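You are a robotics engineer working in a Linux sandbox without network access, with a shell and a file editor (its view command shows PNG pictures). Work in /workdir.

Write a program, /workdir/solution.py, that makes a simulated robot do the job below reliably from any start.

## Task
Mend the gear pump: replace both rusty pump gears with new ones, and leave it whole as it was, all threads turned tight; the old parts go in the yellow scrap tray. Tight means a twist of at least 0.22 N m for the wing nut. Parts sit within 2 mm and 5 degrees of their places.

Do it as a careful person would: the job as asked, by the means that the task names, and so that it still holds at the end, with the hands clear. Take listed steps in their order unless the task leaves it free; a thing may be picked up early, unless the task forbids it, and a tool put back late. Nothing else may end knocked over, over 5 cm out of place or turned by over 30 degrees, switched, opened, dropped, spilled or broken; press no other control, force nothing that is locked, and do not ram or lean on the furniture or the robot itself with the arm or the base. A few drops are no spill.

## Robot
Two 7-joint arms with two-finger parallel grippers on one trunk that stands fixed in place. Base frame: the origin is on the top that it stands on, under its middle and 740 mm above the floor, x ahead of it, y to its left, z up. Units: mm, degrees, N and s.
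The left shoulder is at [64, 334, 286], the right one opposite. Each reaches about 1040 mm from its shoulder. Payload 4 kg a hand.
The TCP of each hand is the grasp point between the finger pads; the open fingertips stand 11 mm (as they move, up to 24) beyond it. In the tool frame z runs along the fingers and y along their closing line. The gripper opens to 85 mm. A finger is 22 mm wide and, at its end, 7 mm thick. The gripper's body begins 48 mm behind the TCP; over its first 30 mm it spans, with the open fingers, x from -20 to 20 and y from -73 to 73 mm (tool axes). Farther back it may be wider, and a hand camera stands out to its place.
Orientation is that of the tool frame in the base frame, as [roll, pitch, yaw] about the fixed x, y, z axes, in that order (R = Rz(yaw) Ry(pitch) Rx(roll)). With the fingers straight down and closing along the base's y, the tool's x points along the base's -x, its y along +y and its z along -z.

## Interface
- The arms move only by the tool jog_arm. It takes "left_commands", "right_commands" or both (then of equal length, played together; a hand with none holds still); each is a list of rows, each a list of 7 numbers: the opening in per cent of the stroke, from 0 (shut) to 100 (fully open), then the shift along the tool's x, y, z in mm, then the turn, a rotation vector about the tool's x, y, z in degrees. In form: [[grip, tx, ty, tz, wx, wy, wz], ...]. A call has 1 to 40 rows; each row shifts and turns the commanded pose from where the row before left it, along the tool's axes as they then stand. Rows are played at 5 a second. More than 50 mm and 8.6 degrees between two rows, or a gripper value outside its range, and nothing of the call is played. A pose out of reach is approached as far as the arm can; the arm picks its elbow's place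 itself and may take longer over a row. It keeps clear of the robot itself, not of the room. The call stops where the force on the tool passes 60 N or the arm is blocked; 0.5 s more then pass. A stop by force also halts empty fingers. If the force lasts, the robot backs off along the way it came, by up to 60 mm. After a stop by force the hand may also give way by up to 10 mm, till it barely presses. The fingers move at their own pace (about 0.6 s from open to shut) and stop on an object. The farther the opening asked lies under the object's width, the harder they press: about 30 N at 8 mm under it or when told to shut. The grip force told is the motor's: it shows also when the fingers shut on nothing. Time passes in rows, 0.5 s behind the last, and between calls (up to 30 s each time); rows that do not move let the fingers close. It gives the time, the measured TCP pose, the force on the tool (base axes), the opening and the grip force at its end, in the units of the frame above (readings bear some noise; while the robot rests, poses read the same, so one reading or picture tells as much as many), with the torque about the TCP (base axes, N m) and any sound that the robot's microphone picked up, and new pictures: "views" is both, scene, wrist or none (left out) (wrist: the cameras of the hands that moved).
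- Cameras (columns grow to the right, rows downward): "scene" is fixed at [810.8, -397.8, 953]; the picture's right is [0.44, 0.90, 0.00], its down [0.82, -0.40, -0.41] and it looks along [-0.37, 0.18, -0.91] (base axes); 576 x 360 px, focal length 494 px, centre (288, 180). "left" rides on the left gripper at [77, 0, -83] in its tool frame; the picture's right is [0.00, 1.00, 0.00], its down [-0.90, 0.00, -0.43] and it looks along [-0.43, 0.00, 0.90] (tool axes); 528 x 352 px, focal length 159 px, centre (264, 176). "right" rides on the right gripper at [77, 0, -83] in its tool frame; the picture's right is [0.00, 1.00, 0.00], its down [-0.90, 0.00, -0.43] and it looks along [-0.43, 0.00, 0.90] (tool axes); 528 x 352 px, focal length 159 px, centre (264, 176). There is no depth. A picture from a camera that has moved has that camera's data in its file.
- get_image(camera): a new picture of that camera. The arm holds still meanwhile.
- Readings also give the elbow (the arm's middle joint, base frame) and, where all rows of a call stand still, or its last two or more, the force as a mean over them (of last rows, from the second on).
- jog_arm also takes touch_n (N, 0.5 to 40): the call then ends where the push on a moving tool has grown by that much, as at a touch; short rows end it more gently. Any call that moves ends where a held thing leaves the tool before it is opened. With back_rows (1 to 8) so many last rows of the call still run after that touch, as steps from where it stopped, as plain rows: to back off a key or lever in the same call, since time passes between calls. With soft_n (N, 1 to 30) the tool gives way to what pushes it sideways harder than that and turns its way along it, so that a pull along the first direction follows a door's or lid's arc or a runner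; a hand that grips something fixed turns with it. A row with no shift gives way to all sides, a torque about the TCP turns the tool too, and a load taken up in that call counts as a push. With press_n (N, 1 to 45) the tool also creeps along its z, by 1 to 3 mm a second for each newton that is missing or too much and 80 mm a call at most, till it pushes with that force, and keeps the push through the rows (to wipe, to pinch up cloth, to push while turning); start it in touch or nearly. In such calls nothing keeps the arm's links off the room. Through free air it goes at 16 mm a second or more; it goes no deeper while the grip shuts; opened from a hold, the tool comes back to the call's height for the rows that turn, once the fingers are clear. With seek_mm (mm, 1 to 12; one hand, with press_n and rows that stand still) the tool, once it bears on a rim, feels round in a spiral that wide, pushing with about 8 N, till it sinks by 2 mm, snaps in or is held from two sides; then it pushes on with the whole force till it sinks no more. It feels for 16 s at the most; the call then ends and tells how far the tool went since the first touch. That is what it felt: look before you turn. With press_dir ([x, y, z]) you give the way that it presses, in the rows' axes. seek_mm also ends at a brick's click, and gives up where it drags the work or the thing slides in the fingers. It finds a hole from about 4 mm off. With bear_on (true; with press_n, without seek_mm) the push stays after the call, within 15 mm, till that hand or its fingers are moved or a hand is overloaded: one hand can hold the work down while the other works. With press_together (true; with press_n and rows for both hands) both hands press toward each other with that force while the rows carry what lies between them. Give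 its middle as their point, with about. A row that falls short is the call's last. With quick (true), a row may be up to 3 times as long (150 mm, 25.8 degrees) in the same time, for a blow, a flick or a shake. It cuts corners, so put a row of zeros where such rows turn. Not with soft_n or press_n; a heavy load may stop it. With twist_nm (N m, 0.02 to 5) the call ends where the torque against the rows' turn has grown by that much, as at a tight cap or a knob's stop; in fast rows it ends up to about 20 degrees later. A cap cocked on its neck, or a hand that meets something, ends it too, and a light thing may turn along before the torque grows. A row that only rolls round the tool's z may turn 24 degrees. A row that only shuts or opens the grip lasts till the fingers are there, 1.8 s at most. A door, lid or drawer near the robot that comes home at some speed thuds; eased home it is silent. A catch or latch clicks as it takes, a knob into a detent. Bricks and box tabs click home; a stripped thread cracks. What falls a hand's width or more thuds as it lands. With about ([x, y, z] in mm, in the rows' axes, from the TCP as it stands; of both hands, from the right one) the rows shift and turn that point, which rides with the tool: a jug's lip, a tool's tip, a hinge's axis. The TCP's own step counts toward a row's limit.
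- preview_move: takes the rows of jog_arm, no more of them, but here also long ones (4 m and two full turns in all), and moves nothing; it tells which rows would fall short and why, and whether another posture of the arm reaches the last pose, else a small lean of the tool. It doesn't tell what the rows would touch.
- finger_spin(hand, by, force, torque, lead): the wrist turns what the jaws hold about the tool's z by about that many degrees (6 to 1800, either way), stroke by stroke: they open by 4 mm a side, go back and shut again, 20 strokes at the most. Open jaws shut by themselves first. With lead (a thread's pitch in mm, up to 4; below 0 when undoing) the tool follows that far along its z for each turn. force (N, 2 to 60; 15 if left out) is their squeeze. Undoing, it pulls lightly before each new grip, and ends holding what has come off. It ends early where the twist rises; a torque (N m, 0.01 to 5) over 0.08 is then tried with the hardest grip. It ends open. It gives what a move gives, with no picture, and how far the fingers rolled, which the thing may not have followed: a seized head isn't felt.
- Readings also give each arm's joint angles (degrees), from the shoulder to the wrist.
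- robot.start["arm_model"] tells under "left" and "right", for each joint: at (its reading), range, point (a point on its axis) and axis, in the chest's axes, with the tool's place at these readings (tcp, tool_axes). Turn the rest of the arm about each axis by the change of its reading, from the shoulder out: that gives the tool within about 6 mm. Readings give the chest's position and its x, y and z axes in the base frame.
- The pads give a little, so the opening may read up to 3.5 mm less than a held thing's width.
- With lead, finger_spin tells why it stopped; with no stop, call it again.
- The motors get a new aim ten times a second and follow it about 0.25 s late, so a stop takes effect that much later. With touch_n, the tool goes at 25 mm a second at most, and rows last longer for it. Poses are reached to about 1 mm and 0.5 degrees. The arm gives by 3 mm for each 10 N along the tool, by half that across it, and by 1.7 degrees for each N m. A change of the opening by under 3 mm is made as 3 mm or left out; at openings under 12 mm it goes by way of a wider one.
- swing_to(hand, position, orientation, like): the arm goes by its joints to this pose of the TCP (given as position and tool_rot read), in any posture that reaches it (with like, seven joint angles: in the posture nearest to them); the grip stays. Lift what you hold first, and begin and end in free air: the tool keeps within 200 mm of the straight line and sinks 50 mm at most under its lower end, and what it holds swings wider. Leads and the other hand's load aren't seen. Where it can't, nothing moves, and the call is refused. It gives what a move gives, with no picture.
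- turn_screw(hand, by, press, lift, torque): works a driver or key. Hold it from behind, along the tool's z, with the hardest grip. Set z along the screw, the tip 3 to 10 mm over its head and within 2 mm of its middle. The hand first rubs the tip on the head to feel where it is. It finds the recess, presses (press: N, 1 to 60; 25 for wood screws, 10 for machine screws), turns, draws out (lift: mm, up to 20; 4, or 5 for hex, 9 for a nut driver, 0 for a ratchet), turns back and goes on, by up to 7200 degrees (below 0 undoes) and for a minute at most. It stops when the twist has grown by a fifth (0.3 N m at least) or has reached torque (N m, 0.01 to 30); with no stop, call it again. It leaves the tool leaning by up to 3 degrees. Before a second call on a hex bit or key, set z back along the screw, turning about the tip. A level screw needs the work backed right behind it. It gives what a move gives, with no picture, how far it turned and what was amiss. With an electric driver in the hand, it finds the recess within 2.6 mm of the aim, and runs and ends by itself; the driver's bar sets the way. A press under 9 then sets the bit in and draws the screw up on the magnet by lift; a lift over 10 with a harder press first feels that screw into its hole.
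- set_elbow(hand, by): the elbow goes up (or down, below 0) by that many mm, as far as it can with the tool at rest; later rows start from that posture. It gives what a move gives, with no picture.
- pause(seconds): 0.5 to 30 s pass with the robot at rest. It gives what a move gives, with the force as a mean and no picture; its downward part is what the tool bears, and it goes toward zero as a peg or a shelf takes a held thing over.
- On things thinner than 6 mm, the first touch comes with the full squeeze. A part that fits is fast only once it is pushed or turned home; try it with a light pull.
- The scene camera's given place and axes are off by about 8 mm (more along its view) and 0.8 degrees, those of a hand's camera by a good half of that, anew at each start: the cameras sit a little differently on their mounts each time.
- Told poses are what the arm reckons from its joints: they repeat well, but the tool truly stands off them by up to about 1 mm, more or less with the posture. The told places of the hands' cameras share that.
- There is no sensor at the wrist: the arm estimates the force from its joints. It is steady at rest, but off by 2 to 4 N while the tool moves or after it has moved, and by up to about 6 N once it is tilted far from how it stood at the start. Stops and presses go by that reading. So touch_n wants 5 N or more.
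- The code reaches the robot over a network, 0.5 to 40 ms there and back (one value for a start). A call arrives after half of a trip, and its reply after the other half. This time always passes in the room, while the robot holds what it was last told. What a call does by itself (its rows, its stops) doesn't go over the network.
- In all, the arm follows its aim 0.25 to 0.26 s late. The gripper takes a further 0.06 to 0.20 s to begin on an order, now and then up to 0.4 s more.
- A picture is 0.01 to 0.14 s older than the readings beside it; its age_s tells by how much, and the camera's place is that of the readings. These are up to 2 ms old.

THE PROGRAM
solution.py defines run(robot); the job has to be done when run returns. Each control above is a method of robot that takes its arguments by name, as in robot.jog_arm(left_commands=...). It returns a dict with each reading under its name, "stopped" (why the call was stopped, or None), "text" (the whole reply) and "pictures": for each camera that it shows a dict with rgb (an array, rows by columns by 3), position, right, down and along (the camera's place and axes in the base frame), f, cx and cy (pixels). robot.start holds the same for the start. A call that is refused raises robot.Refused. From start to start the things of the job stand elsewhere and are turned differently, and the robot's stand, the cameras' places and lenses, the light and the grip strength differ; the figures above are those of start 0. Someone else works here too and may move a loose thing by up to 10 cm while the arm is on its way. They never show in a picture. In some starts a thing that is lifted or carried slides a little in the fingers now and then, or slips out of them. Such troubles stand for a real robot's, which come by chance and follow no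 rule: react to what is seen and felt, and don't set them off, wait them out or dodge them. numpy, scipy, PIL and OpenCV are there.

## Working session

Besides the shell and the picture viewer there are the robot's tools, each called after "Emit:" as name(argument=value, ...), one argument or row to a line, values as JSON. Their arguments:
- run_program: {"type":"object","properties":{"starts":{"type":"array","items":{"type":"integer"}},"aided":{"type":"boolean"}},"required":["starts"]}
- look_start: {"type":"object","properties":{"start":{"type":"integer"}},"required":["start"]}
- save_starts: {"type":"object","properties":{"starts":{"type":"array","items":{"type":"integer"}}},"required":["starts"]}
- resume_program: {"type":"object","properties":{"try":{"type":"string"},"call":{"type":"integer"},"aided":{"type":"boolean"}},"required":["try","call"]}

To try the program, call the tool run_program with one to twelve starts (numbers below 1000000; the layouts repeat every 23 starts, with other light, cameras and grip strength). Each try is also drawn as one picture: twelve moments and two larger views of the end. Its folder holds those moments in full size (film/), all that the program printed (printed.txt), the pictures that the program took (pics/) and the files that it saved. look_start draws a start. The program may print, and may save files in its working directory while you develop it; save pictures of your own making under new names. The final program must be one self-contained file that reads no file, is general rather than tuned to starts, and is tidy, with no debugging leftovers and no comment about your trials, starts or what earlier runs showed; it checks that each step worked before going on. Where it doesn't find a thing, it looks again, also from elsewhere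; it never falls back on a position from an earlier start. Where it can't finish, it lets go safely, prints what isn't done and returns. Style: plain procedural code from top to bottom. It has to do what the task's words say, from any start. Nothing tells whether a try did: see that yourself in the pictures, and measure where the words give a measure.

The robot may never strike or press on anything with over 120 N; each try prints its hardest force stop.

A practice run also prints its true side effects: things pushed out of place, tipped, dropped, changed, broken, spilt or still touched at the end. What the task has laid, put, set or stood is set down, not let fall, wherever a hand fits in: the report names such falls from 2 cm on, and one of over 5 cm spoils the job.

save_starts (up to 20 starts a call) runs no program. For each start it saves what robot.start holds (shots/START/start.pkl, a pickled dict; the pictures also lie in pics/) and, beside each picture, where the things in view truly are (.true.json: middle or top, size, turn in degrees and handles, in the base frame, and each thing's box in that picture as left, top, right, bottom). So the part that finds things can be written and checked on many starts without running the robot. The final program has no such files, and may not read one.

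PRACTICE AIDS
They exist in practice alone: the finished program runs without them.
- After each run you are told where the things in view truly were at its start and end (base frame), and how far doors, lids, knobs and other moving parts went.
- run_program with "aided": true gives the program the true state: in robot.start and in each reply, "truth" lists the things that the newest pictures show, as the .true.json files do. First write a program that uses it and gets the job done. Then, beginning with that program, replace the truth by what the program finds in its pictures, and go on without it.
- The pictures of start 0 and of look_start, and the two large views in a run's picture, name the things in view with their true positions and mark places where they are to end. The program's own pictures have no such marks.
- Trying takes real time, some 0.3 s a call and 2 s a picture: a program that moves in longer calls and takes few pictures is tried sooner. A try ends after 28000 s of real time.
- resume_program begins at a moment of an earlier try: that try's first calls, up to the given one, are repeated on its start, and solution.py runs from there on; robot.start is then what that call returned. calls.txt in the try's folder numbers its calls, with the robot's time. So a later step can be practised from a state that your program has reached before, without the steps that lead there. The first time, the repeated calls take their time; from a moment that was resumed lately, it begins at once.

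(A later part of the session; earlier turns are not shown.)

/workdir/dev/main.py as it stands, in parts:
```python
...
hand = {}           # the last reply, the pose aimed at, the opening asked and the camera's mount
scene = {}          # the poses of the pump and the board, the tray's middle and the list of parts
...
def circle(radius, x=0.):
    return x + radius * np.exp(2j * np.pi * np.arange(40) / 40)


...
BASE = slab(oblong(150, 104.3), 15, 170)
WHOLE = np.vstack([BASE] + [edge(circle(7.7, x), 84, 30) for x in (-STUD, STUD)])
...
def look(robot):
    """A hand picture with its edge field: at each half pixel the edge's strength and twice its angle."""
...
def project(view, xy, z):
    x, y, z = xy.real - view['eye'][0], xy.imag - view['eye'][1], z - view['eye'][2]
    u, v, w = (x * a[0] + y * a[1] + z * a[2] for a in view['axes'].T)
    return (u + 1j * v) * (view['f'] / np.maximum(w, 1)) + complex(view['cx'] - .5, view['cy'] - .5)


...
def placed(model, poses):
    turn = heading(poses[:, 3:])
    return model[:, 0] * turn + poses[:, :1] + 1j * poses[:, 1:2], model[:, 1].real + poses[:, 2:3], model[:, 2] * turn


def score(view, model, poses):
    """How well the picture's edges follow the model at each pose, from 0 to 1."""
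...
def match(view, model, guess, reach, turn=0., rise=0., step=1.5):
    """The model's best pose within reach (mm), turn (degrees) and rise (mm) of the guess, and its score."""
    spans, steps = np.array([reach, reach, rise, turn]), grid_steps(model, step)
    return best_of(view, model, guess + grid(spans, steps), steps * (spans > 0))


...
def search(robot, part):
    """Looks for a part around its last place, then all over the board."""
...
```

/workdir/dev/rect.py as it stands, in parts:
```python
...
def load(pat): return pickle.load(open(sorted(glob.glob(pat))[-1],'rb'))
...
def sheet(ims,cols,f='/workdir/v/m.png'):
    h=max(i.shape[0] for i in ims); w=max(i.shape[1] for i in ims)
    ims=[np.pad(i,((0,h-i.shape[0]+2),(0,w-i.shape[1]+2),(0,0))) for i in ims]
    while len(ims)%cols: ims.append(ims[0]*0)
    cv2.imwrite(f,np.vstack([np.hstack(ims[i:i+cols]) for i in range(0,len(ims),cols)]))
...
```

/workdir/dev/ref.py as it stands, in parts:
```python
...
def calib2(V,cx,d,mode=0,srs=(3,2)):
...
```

View /workdir/v/m.png

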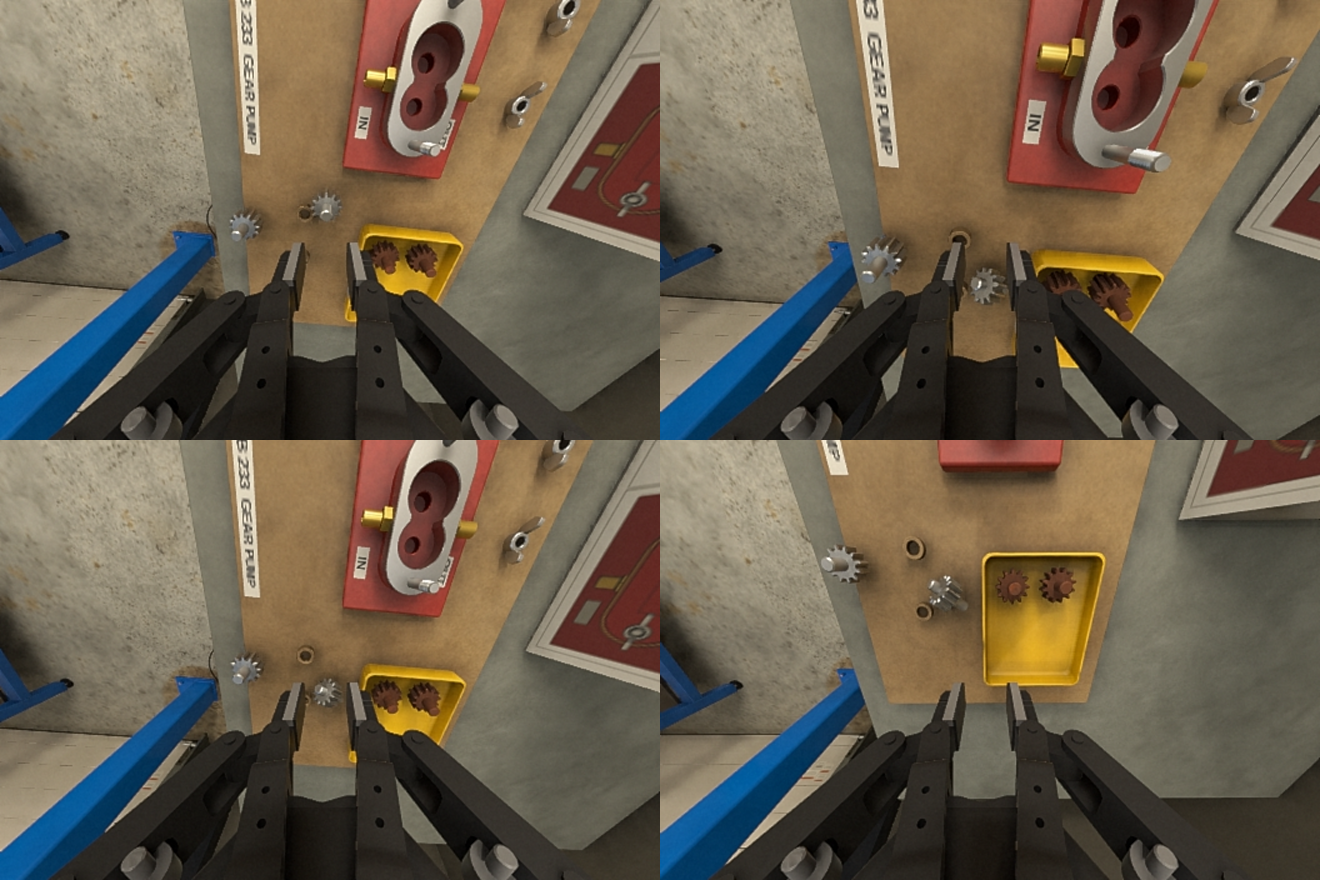

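```bash
cd /workdir/dev; cat > tv.py <<'EOF'
import sys; sys.path.insert(0,'/workdir/dev')
import pickle,re,glob,time,types
from rect import sheet
import main
from main import *
np.set_printoptions(precision=2,suppress=True,linewidth=200)
def files(run): return sorted(glob.glob(f'/workdir/runs/{run}/s*.pkl'),key=lambda f:int(re.search(r'/s(\d+)_',f).group(1)))
def ld(f): return pickle.load(open(f,'rb'))
def view_of(v,mount=None):
    hand['mount']=v['state']['mount'] if mount is None else mount
    if 'state' in v: scene.update(v['state']['scene'])
    return look(types.SimpleNamespace(get_image=lambda camera:{'pictures':{'right':v['pic']}}))
RUNS=['011_start1','011_start3','012_start2','012_start4','012_start5','012_start6']
def draw(view, model, pose, box=330, pad=12):
    xy,z = placed(model, np.array([pose], float))[:2]; uv = project(view, xy,z)[0]; uv=np.c_[uv.real,uv.imag]
    seen = main.seen(view,model,np.array([pose],float))[0] if hasattr(main,'seen') else np.ones(len(uv),bool)
    lo = np.clip(uv.min(0) - pad, 0, [500, 330]).astype(int); hi = np.clip(uv.max(0) + pad, lo + 10, [528, 352]).astype(int)
    k = box / max(hi - lo)
    im = cv2.resize(view['rgb'][lo[1]:hi[1], lo[0]:hi[0], ::-1], None, fx=k, fy=k, interpolation=cv2.INTER_CUBIC)
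    for u in uv[seen]:
        q = np.round((u - lo + .5) * k - .5).astype(int)
        if 0 <= q[0] < im.shape[1] and 0 <= q[1] < im.shape[0]: cv2.circle(im, tuple(map(int, q)), 1, (255, 255, 0), -1)
    return im
def axis_err(d1,d2,depths=(30,60,110,140)):
    a=np.radians(25.5); M=np.array([[0,1,0],[-np.cos(a),0,-np.sin(a)],[-np.sin(a),0,np.cos(a)]]).T; C=np.array([77.4,0,-82.2]); out=[]
    c=[(C+M@d[:3],M@Rotation.from_rotvec(d[3:],degrees=True).as_matrix()) for d in(d1,d2)]
    for z in depths:
        r=c[1][1]@(c[0][1].T@(np.array([0,0,z])-c[0][0])); out.append((c[1][0]+r*(z-c[1][0][2])/r[2])[:2])
    return np.array(out).T
EOF
cat > c5.py <<'EOF'
from tv import *
import ref
A=[ld(f) for f in files('016_start8')]
d0=A[10]['state']['mount']
d,n,r=ref.calib2(A[:31],475,d0,srs=(4,3,2)); print('grain',d,n,r,'used',d0,*axis_err(d,d0))
print(ref.calib2(A[:31],475,np.r_[d,0],srs=(2,)))
ims=[]
for mt in (d0,d):
    print(mt)
    for v in A[:7]+[A[10],A[13]]:
        w=view_of(v,mt); p,m=match(w,WHOLE if v is not A[13] else BASE,np.array([474.5,-183,12,0]),4,1,4,1); p2,m2=match(w,BASE,np.array([474.5,-183,12,0]),4,1,0,1)
        print(w['eye'],p,'%.2f'%m,p2,'%.2f'%m2, '%.2f'%score(w,WHOLE,A[10]['state']['scene']['pump'])[0])
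        if mt is d0: ims.append(draw(w,WHOLE,A[10]['state']['scene']['pump'],440))
sheet(ims,3)
EOF
python c5.py 2>&1 | grep -v -i "warn\|_mean\|true_div"
```

```text
grain [ 2.17  0.37 -6.85 -0.44  0.12  0.16] 2551 0.2470675794166155 used [ 2.24 -0.3  -6.63 -0.54  0.08  0.37] [0.57 0.47 0.34 0.27] [-0.1  -0.08 -0.03  0.  ]
(array([ 2.28,  0.44, -5.97, -0.43,  0.1 ,  0.15, -0.46]), 2551, np.float64(0.24403903048218467))
[ 2.24 -0.3  -6.63 -0.54  0.08  0.37]
[ 502.16 -149.67  343.35] [ 474.21 -182.64   12.78   -0.15] 0.55 [ 474.5  -182.85   12.     -0.13] 0.49 0.54
[ 361.46 -104.66  233.44] [ 475.62 -184.63    9.69   -0.32] 0.47 [ 475.04 -184.33   12.     -0.28] 0.48 0.43
[ 582.65 -105.59  234.36] [ 472.25 -184.96    9.72   -0.08] 0.46 [ 472.58 -184.49   12.     -0.28] 0.44 0.39
[ 471.31 -105.    234.78] [ 474.36 -183.06   11.59   -0.03] 0.44 [ 474.75 -184.96   12.      0.08] 0.42 0.44
[ 549.12 -188.37  234.25] [ 474.28 -183.14   12.24   -0.35] 0.49 [ 471.99 -183.08   12.     -0.31] 0.48 0.49
[ 465.97 -266.02  234.06] [ 475.02 -181.28   10.95   -0.16] 0.38 [ 474.28 -181.38   12.      0.15] 0.39 0.35
[ 388.79 -182.89  234.57] [ 473.76 -183.04   11.61   -0.35] 0.47 [ 475.24 -182.96   12.     -0.28] 0.48 0.46
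[ 511.24 -188.84  241.46] [ 474.01 -182.96   12.     -0.29] 0.54 [ 473.99 -182.92   12.     -0.24] 0.48 0.53
[ 597.55 -189.76  241.55] [ 471.89 -182.96   11.85   -0.17] 0.44 [ 471.94 -183.     12.     -0.19] 0.44 0.33
[ 2.17  0.37 -6.85 -0.44  0.12  0.16]
[ 502.1  -150.18  343.83] [ 474.   -182.78   12.99    0.06] 0.55 [ 474.37 -183.04   12.      0.08] 0.49 0.54
[ 361.39 -105.17  233.93] [ 475.56 -184.37   10.11   -0.05] 0.48 [ 475.14 -184.11   12.     -0.06] 0.48 0.43
[ 582.59 -106.11  234.85] [ 472.5  -185.23   10.99   -0.06] 0.46 [ 472.42 -185.12   12.     -0.06] 0.45 0.35
[ 471.25 -105.51  235.26] [ 474.39 -183.24   11.94    0.19] 0.45 [ 474.83 -185.15   12.      0.26] 0.42 0.43
[ 548.61 -188.31  234.73] [ 472.22 -183.     11.13   -0.06] 0.49 [ 471.9  -183.     12.     -0.05] 0.49 0.48
[ 466.03 -265.51  234.54] [ 474.94 -181.12   11.6     0.12] 0.38 [ 474.18 -181.07   12.      0.41] 0.39 0.34
[ 389.3  -182.95  235.05] [ 475.5  -183.08   10.67   -0.11] 0.48 [ 475.46 -182.96   12.     -0.08] 0.49 0.47
[ 510.73 -188.76  241.95] [ 473.81 -182.82   12.47   -0.06] 0.54 [ 473.94 -182.74   12.     -0.03] 0.48 0.51
[ 597.04 -189.68  242.03] [ 471.59 -183.14   11.94    0.05] 0.44 [ 471.56 -183.14   12.      0.06] 0.44 0.31
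```

View /workdir/v/m.png

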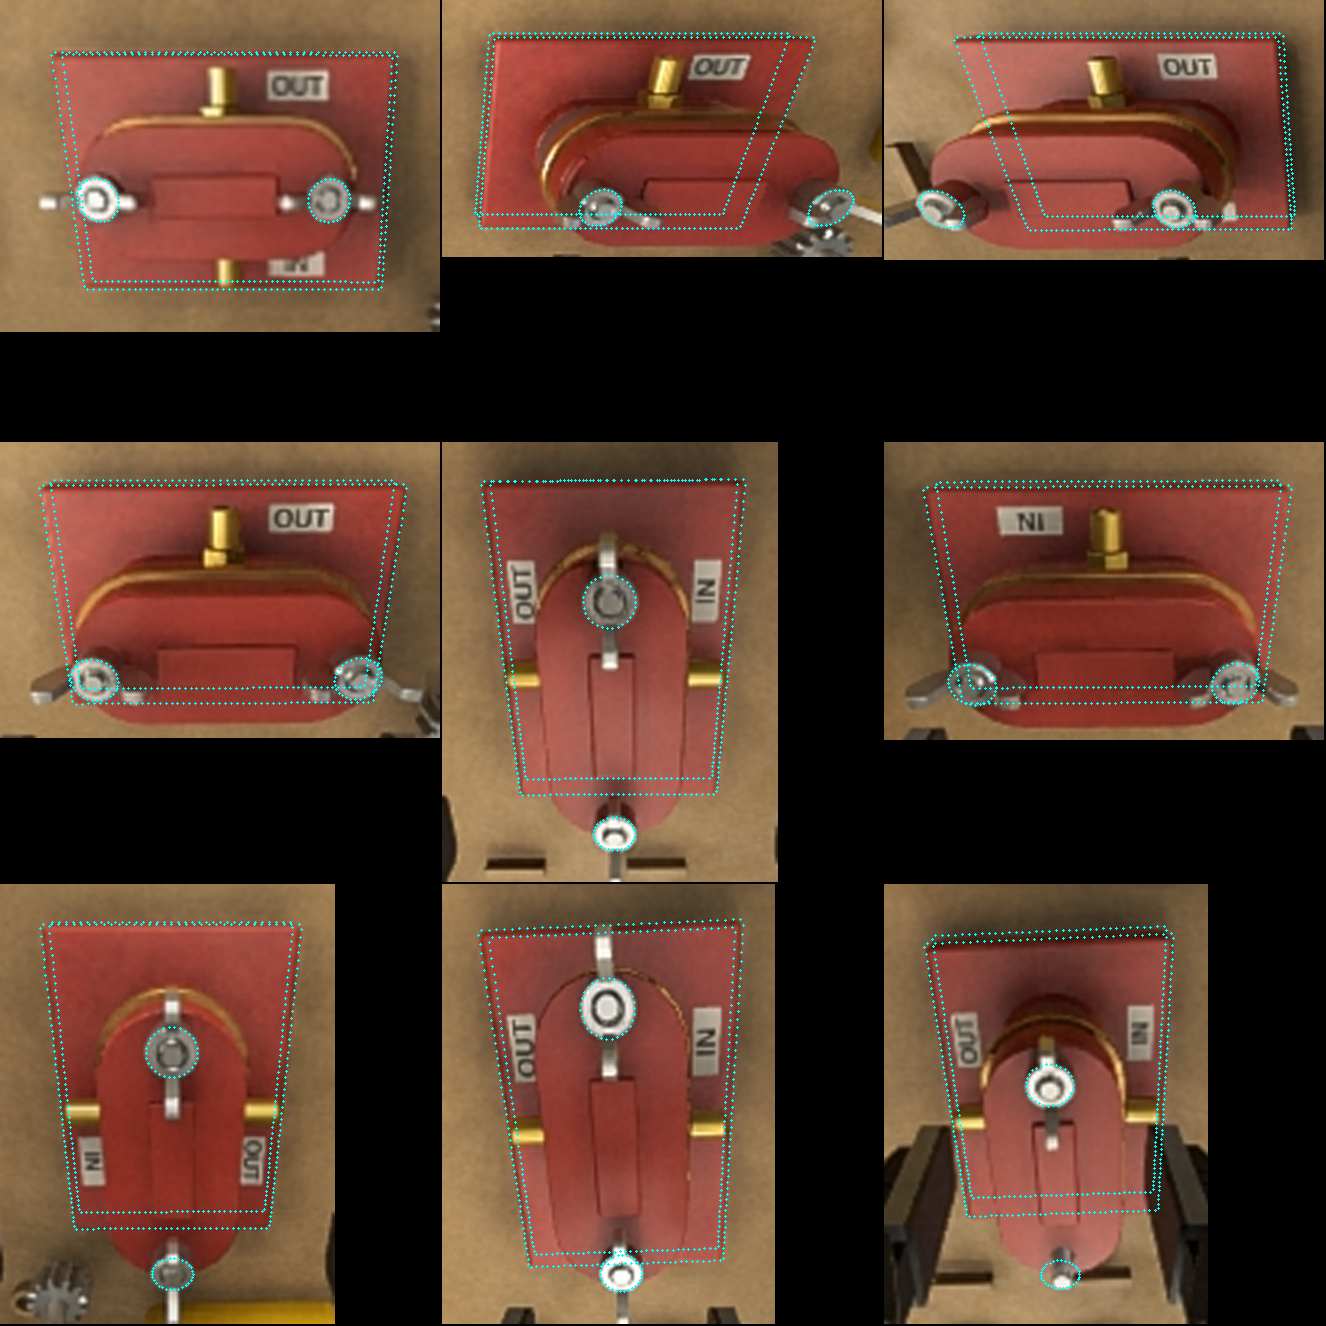

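```bash
cd /workdir; ls; wc -l dev/*.py; ls runs
```

```text
__pycache__
dev
pics
runs
shots
solution.py
start0
v
  136 dev/a1.py
   95 dev/base.py
   12 dev/c2.py
    9 dev/c3.py
   30 dev/c4.py
   14 dev/c5.py
    9 dev/cal0.py
   57 dev/cal1.py
   18 dev/d1.py
   20 dev/d2.py
   36 dev/d3.py
   22 dev/e1.py
   27 dev/e2.py
   28 dev/e3.py
   10 dev/e4.py
   23 dev/e5.py
   25 dev/e6.py
   26 dev/e7.py
   14 dev/e8.py
   70 dev/eng.py
   52 dev/hook.py
  828 dev/main.py
   19 dev/rect.py
   50 dev/ref.py
   21 dev/t5.py
   29 dev/tv.py
  125 dev/vis.py
   13 dev/vw.py
 1818 total
003_start0
004_start0
005_start0
006_start0
007_start0
008_start0
009_start0
010_start0
011_start1
011_start3
012_start2
012_start4
012_start5
012_start6
013_start5
014_start5
015_start5
016_start8
```

```bash
cd /workdir; sed -n 1,420p dev/main.py
```

```text
"""Mends the gear pump with the right hand: wing nuts, cover and wear plate off, rusty gears
into the tray, new gears in, plate and cover back on, nuts tight.

A part's pose is [x, y, height of its foot, yaw]. The hand's pose is [x, y, z, yaw, lean, tip]
of its pinch point, with the fingers straight down at zero lean and tip. Places on a level
plane and pixels are complex numbers.
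"""
import cv2
import numpy as np
from scipy.optimize import least_squares, minimize
from scipy.spatial.transform import Rotation

TOP = 12.           # height of the board's top
OVER = 114.         # a carried part's foot clears the pump at this height
HOVER = 130.        # and the empty hand at this one
PINCH = 16.         # the pinch point lies this far beyond the TCP
STUD, SHAFT = 43., 15.      # studs and gear shafts, from the pump's middle
GEAR_SEAT, PLATE_SEAT, COVER_SEAT, NUT_SEAT, STUD_MOUTH = 31., 60., 68., 86., 94.
RAIL_TOP, TRAY_FLOOR, TRAY_RIM = 22., 16., 40.
LEAD = 1.25 / 360   # mm of thread for each degree
THREAD = (STUD_MOUTH - NUT_SEAT) / LEAD
SHOULDER, WRIST = np.array([62., -335., 286.]), 325.

hand = {}           # the last reply, the pose aimed at, the opening asked and the camera's mount
scene = {}          # the poses of the pump and the board, the tray's middle and the list of parts


class Mishap(Exception):
    """A step went wrong and may be tried again."""


class Unfinished(Exception):
    """The job cannot go on."""


# ---------------------------------------------------------------- shapes

def circle(radius, x=0.):
    return x + radius * np.exp(2j * np.pi * np.arange(40) / 40)


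def oblong(length, width, radius=0., x=0.):
    arc = radius * np.exp(.5j * np.pi * np.linspace(0, 1, 8))
    corner = length / 2 - radius + 1j * (width / 2 - radius)
    corners = (corner, -corner.conjugate(), -corner, corner.conjugate())
    return x + np.concatenate([c + arc * 1j ** k for k, c in enumerate(corners)])


def teeth():
    tooth = np.array([12.25 - 1.95j, 16.2 - .5j, 16.2 + .5j, 12.25 + 1.95j])
    return np.concatenate([tooth * np.exp(1j * np.pi * k / 6) for k in range(12)])


def edge(outline, z, count, foot=False):
    """Points on a level outline: rows of place, height, direction, and whether seen only from outside."""
    run = np.r_[0, np.cumsum(np.abs(np.roll(outline, -1) - outline))]
    at = (np.arange(count) + .5) * run[-1] / count
    before, here, after = (np.interp(at + d, run[:-1], outline, period=run[-1]) for d in (-.4, 0, .4))
    return np.c_[here, np.full(count, z), (after - before) / np.abs(after - before), np.full(count, foot)]


def slab(outline, height, count):
    return np.vstack([edge(outline, height, count), edge(outline, 0, count, True)])


BOARD = edge(oblong(679, 298), 0, 300)
BASE = slab(oblong(150, 104.3), 15, 170)
WHOLE = np.vstack([BASE] + [edge(circle(7.7, x), 84, 30) for x in (-STUD, STUD)])

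# model: its edges; period: the turn that leaves it alike; pinch: grip height over its foot;
# width: the opening on it; gape: the opening to pass it; sure: the score that tells it is there
GEAR = dict(model=np.vstack([edge(teeth(), 29, 132), edge(circle(4.75), 49, 26)]),
            period=30, height=49, pinch=41, width=12, gape=28, sure=.22)
NUT = dict(model=np.vstack([edge(circle(7.7), 10, 40), edge(circle(4), 10, 22)]
                           + [edge(oblong(6, 4, x=x), 20.8, 16) for x in (-14, 14)]),
           period=180, height=22, pinch=10, width=16, gape=32, sure=.3)
PLATE = dict(model=np.vstack([slab(oblong(113.3, 55.4, 27.7), 6.7, 100)]
                             + [edge(circle(r, x), 6.7, 20) for r, x in ((4, -STUD), (6, -SHAFT), (6, SHAFT), (4, STUD))]),
             period=180, height=8, pinch=4, width=56, gape=75, sure=.25)
COVER = dict(model=np.vstack([slab(oblong(107.8, 49.5, 24.7), 16.8, 100)]
                             + [edge(circle(4.2, x), 17, 20) for x in (-STUD, STUD)]),
             period=180, height=21, pinch=8, width=50, gape=70, sure=.25)


def spot(pose):
    return complex(pose[0], pose[1])


def heading(yaw):
    return np.exp(1j * np.radians(yaw))


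def wrap(angle, period):
    return (angle + period / 2) % period - period / 2


def within(frame, offset, z, yaw=0.):
    """The pose at this offset and yaw in the axes of another pose, at height z."""
    xy = spot(frame) + offset * heading(frame[3])
    return np.array([xy.real, xy.imag, z, frame[3] + yaw])


def local(frame, xy):
    return (xy - spot(frame)) / heading(frame[3])


def grid(spans, steps):
    axes = [np.arange(-(span // step), span // step + 1) * step for span, step in zip(spans, steps)]
    return np.stack(np.meshgrid(*axes, indexing='ij'), -1).reshape(-1, len(axes))


# ---------------------------------------------------------------- seeing

def aimed(view, mount):
    """The view with its camera's place and axes corrected for how it sits on its mount."""
    axes = np.array([view['right'], view['down'], view['along']]).T
    return dict(view, eye=view['position'] + axes @ mount[:3],
                axes=axes @ Rotation.from_rotvec(mount[3:], degrees=True).as_matrix())


def look(robot):
    """A hand picture with its edge field: at each half pixel the edge's strength and twice its angle."""
    picture = robot.get_image(camera='right')['pictures']['right']
    rgb = cv2.resize(picture['rgb'], None, fx=2, fy=2, interpolation=cv2.INTER_CUBIC).astype(np.float32)
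    level = np.log(cv2.GaussianBlur(rgb, (0, 0), 1.) + 40)
    gx, gy = cv2.Sobel(level, -1, 1, 0) / 4, cv2.Sobel(level, -1, 0, 1) / 4
    size = np.sqrt((gx * gx + gy * gy).mean(2)) + 1e-6
    field = np.dstack([(gy * gy - gx * gx).mean(2), -2 * (gx * gy).mean(2)]) / (size * (size + .08))[..., None]
    return aimed(dict(picture, field=field), hand['mount'])


def project(view, xy, z):
    x, y, z = xy.real - view['eye'][0], xy.imag - view['eye'][1], z - view['eye'][2]
    u, v, w = (x * a[0] + y * a[1] + z * a[2] for a in view['axes'].T)
    return (u + 1j * v) * (view['f'] / np.maximum(w, 1)) + complex(view['cx'] - .5, view['cy'] - .5)


def sample(image, pixels):
    return cv2.remap(image, pixels.real.astype(np.float32), pixels.imag.astype(np.float32), cv2.INTER_LINEAR)


def level_map(middle, length, width, step):
    x, y = np.meshgrid(np.arange(-length / 2, length / 2, step), np.arange(-width / 2, width / 2, step))
    return middle + x + 1j * y


def colours(view, xy, z):
    """Redness, yellowness and lightness (as logarithms) at these places."""
    red, green, blue = np.moveaxis(np.log(sample(view['rgb'], project(view, xy, z)) + 4.), -1, 0)
    return np.dstack([red - green, green - blue, green])


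def tints(view, xy, z):
    """The same, measured from the colour of the bare board in this view."""
    board = colours(view, spot(scene['board']) + level_map(0, 660, 280, 8) * heading(scene['board'][3]), TOP).reshape(-1, 3)
    wood = (board[:, 0] > .1) & (board[:, 0] < .45) & (board[:, 1] > .2) & (board[:, 1] < .8) & (board[:, 2] > 4)
    if wood.sum() < 20:
        raise Mishap('the board is not in view')
    return colours(view, xy, z) - np.median(board[wood], axis=0)


def blobs(mask, xy, least):
    """The places of each patch of the mask with at least so many cells, largest first."""
    _, labels, stats, _ = cv2.connectedComponentsWithStats(mask.astype(np.uint8))
    return [xy[labels == k] for k in np.argsort(-stats[:, 4]) if k and stats[k, 4] >= least]


def placed(model, poses):
    turn = heading(poses[:, 3:])
    return model[:, 0] * turn + poses[:, :1] + 1j * poses[:, 1:2], model[:, 1].real + poses[:, 2:3], model[:, 2] * turn


def score(view, model, poses):
    """How well the picture's edges follow the model at each pose, from 0 to 1."""
    poses = np.atleast_2d(poses)
    if len(poses) > 200:
        return np.concatenate([score(view, model, poses[k:k + 200]) for k in range(0, len(poses), 200)])
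    xy, z, way = placed(model, poses)
    pixels = project(view, xy, z)
    slope = (project(view, xy + way, z) - pixels) ** 2
    field = sample(view['field'], 2 * pixels + .5 + .5j)
    fit = (field[..., 0] * slope.real + field[..., 1] * slope.imag) / (np.abs(slope) + 1e-9)
    seen = (model[:, 3] == 0) | (((spot(view['eye']) - xy) / way).imag < 0)
    return (fit * seen).sum(1) / seen.sum(1)


def grid_steps(model, step):
    return step * np.array([1, 1, 1.5, 70 / np.abs(model[:, 0]).max()])


def best_of(view, model, poses, steps):
    """Refines the likeliest of these poses by shrinking steps; gives the best and its score."""
    best = poses[np.argsort(-score(view, model[::2], poses))[:8]]
    around = grid(steps > 0, [1] * 4) * steps
    for share in (.6, .4, .25, .15, .08, .04):
        poses = (best[:, None] + share * around).reshape(-1, 4)
        marks = score(view, model, poses)
        best = poses[marks.reshape(len(best), -1).argmax(1) + np.arange(len(best)) * len(around)]
    return poses[marks.argmax()], marks.max()


def match(view, model, guess, reach, turn=0., rise=0., step=1.5):
    """The model's best pose within reach (mm), turn (degrees) and rise (mm) of the guess, and its score."""
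    spans, steps = np.array([reach, reach, rise, turn]), grid_steps(model, step)
    return best_of(view, model, guess + grid(spans, steps), steps * (spans > 0))


def scan(view, part, middle, others):
    """The best upright pose of a part anywhere on the board around middle, away from the others."""
    xy = level_map(middle, 260, 320, 2)
    tint = tints(view, xy, TOP + part['model'][0, 1].real)
    odd = (np.abs(tint) > [.09, .15, .5]).any(2).astype(np.uint8)
    inside = local(scene['board'], xy)
    keep = (cv2.erode(odd, np.ones((3, 3))) > 0) & (np.abs(inside.real) < 350) & (np.abs(inside.imag) < 160)
    for other in others:
        keep &= np.abs(xy - spot(other)) > 15
    if not keep.any():
        return None, 0.
    steps = grid_steps(part['model'], 2) * [1, 1, 0, 1]
    yaws = np.arange(0, part['period'], steps[3])
    poses = np.array([[p.real, p.imag, TOP, yaw] for p in xy[keep] for yaw in yaws])
    return best_of(view, part['model'], poses, steps)


def red_base(view):
    """The pump's pose from the red patches of a view from high up, and its score."""
    xy = level_map(spot(view['eye']), 900, 700, 2)
    found = [(None, 0.)]
    for patch in blobs(colours(view, xy, TOP + 15)[..., 0] > .55, xy, 1500)[:4]:
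        (x, y), (length, width), yaw = cv2.minAreaRect(np.c_[patch.real, patch.imag].astype(np.float32))
        guess = np.array([x, y, TOP, wrap(yaw + 90 * (width > length), 180)])
        found.append(match(view, BASE, guess, 20, 6, 16, 2.5))
    return max(found, key=lambda f: f[1])


def calibrate(views, pump):
    """How the hand camera sits on its mount, and the pump's pose, from views of the whole pump."""
    fits = [match(view, WHOLE, pump, 20, 3, 16, 2.5)[0] for view in views]
    seen = [project(view, *placed(WHOLE, fit[None])[:2]) for view, fit in zip(views, fits)]

    def standing(values):
        return np.array([[values[6], values[7], TOP, values[8]]])

    def misses(values):
        points = placed(WHOLE, standing(values))[:2]
        gaps = [project(aimed(view, values[:6]), *points) - pixels for view, pixels in zip(views, seen)]
        return np.r_[np.concatenate(gaps).view(float).ravel(), 3 * values[3:6]]

    rough = least_squares(misses, np.r_[hand['mount'], pump[[0, 1, 3]]], loss='soft_l1').x
    unit = np.array([1, 1, 1, .3, .3, .3, 1, 1, .5])

    def lack(change):
        values = rough + change * unit
        return -np.mean([score(aimed(view, values[:6]), WHOLE, standing(values)) for view in views])

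    def slope(change):
        return np.array([lack(change + d) - lack(change - d) for d in .15 * np.eye(9)]) / .3

    best = minimize(lack, np.zeros(9), jac=slope, method='BFGS', options={'maxiter': 60})
    values = rough + best.x * unit
    return values[:6], standing(values)[0], -best.fun


# ---------------------------------------------------------------- moving

FLIP = Rotation.from_euler('y', 180, degrees=True)


def attitude(pose):
    return Rotation.from_euler('ZYX', pose[3:], degrees=True) * FLIP


def reading(name):
    return np.array(hand['reply']['right_' + name], float)


def measured():
    turned = Rotation.from_euler('xyz', reading('tool_rot'), degrees=True)
    yaw, lean, tip = (turned * FLIP).as_euler('ZYX', degrees=True)
    return np.r_[reading('position') + turned.apply([0, 0, PINCH]), wrap(yaw + 135, 360) - 135, lean, tip]


def upright(xy, z, yaw=0., lean=0.):
    return np.array([xy.real, xy.imag, z, yaw, lean, 0.])


def in_reach(pose):
    return 260 < np.linalg.norm(pose[:3] - attitude(pose).apply([0, 0, WRIST]) - SHOULDER) < 722


def lean_for(places, yaw):
    """The least lean with which the hand reaches all these places (xy, z), or None."""
    for lean in sorted(range(-30, 31, 2), key=abs):
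        if all(in_reach(upright(xy, z, yaw, lean)) for xy, z in places):
            return lean
    return None


def jog(robot, rows, goal, **options):
    """Plays rows that lead to goal; tells whether a touch or a twist ended them."""
    opening = hand['opening'] / .85
    hand['reply'] = robot.jog_arm(right_commands=[[opening, *map(float, row)] for row in rows], **options)
    stopped = hand['reply']['stopped']
    hand['aim'] = measured() if stopped else goal
    if stopped and (not options or 'left the tool' in stopped):
        raise Mishap(stopped)
    if np.linalg.norm((measured() - hand['aim'])[:3]) > 6:
        hand['aim'] = measured()
        raise Mishap('the arm fell short of its aim')
    return bool(stopped)


def move(robot, goal, step=40., trim=.4, **options):
    """Goes straight to goal, making up for a share (trim) of the error that the hand now has."""
    start = hand['aim'] + trim * (measured() - hand['aim'])
    count = int(max(np.linalg.norm((goal - start)[:3]) / step, np.abs(goal - start)[3:].sum() / 7.5)) + 1
    poses = np.linspace(start, goal, count + 1)
    turns = [attitude(pose) for pose in poses]
    tcps = [pose[:3] - turn.apply([0, 0, PINCH]) for pose, turn in zip(poses, turns)]
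    rows = [np.r_[turns[k].inv().apply(tcps[k + 1] - tcps[k]), (turns[k].inv() * turns[k + 1]).as_rotvec(degrees=True)]
            for k in range(count)]
    return any(jog(robot, rows[k:k + 40], poses[min(k + 40, count)], **options) for k in range(0, count, 40))


def raised(pose, by):
    return pose + [0, 0, by, 0, 0, 0]


def rise_to(robot, z, step=15.):
    if z > hand['aim'][2] + 1:
        move(robot, upright(spot(hand['aim']), z, *hand['aim'][3:5]), step)


def ease_down(robot, goal, **options):
    """Comes down on goal in short moves, each trimming the error of the last."""
    height = min(hand['aim'][2] - goal[2], 14)
    return any(move(robot, raised(goal, height * share), step, .8, **options)
               for share, step in ((.9, 15), (.55, 3), (.25, 3), (0, 3)))


def grip(robot, opening):
    hand['opening'] = opening
    jog(robot, [np.zeros(6)], hand['aim'])


def roll(robot, by, lead=0., per=22.5, rest=0, **options):
    """Turns the upright hand about its axis, rising by lead for each degree."""
    count = int(np.ceil(abs(by) / per))
    rows = [np.array([0, 0, -lead, 0, 0, -1]) * by / count] * count + [np.zeros(6)] * rest
    return jog(robot, rows, hand['aim'] + [0, 0, lead * by, by, 0, 0], **options)


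def travel(robot, xy, z=HOVER, yaw=0.):
    """Takes the empty hand over a place, leaning if it has to."""
    rise_to(robot, HOVER)
    lean = lean_for([(xy, z)], yaw)
    if lean is None:
        raise Mishap('a place is out of reach')
    move(robot, upright(xy, z, yaw, lean))


def holding():
    return hand['opening'] == 0 and reading('opening') > 3


# ---------------------------------------------------------------- finding things

def get_ready(robot):
    """Takes the left hand out of the way, and the right arm into a posture that rolls far."""
    turned = Rotation.from_euler('xyz', robot.start['left_tool_rot'], degrees=True)
    parked = np.array([450., 170., 470.])
    shift = turned.inv().apply(parked - robot.start['left_position']) / 8
    reply = robot.jog_arm(left_commands=[[100, *map(float, shift), 0, 0, 0]] * 8)
    if np.linalg.norm(parked - reply['left_position']) > 40:
        raise Unfinished('the left hand does not get out of the way')
    hand['reply'] = robot.swing_to(hand='right', position=[500, -300, 300], orientation=[180, 0, 180],
                                   like=[-15, 30, -30, 95, 20, 65, 140])
    hand['aim'] = measured()


def survey(robot):
    """Finds the pump, calibrates the hand camera on it, and finds the board and the tray."""
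    for xy in (500 - 230j, 400 - 350j, 560 - 100j, 350 - 100j):
        travel(robot, xy, 240, -90)
        overview = look(robot)
        pump, mark = red_base(overview)
        if mark > .2:
            break
    else:
        raise Unfinished('the pump is not found')
    views = [overview]
    for offset, yaw in ((-110, -90), (110, -90), (0, -90), (0, -180), (0, -270), (0, 0)):
        travel(robot, spot(within(pump, offset, 0)), HOVER, yaw)
        views.append(look(robot))
    hand['mount'], scene['pump'], mark = calibrate(views, np.r_[pump[:2], TOP, pump[3]])
    if mark < .25:
        raise Mishap('the views of the pump do not agree')
    overview = aimed(overview, hand['mount'])
    scene['board'], mark = match(overview, BOARD, scene['pump'], 40, 3, step=2)
    if mark < .08:
        raise Mishap('the board is not found')
    if local(scene['board'], spot(scene['pump'])).imag < 0:
        scene['board'][3] += 180
    find_tray(overview)


def find_tray(view):
    xy = level_map(spot(scene['board']), 900, 500, 3)
    patches = blobs(tints(view, xy, TRAY_RIM)[..., 1] > .5, xy, 600)
    if not patches:
        raise Mishap('the tray is not found')
    scene['tray'] = patches[0].mean()


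def overlook(robot):
    travel(robot, spot(scene['board']) - 35j, 240, -90)
    return look(robot)


def track_pump(view):
```

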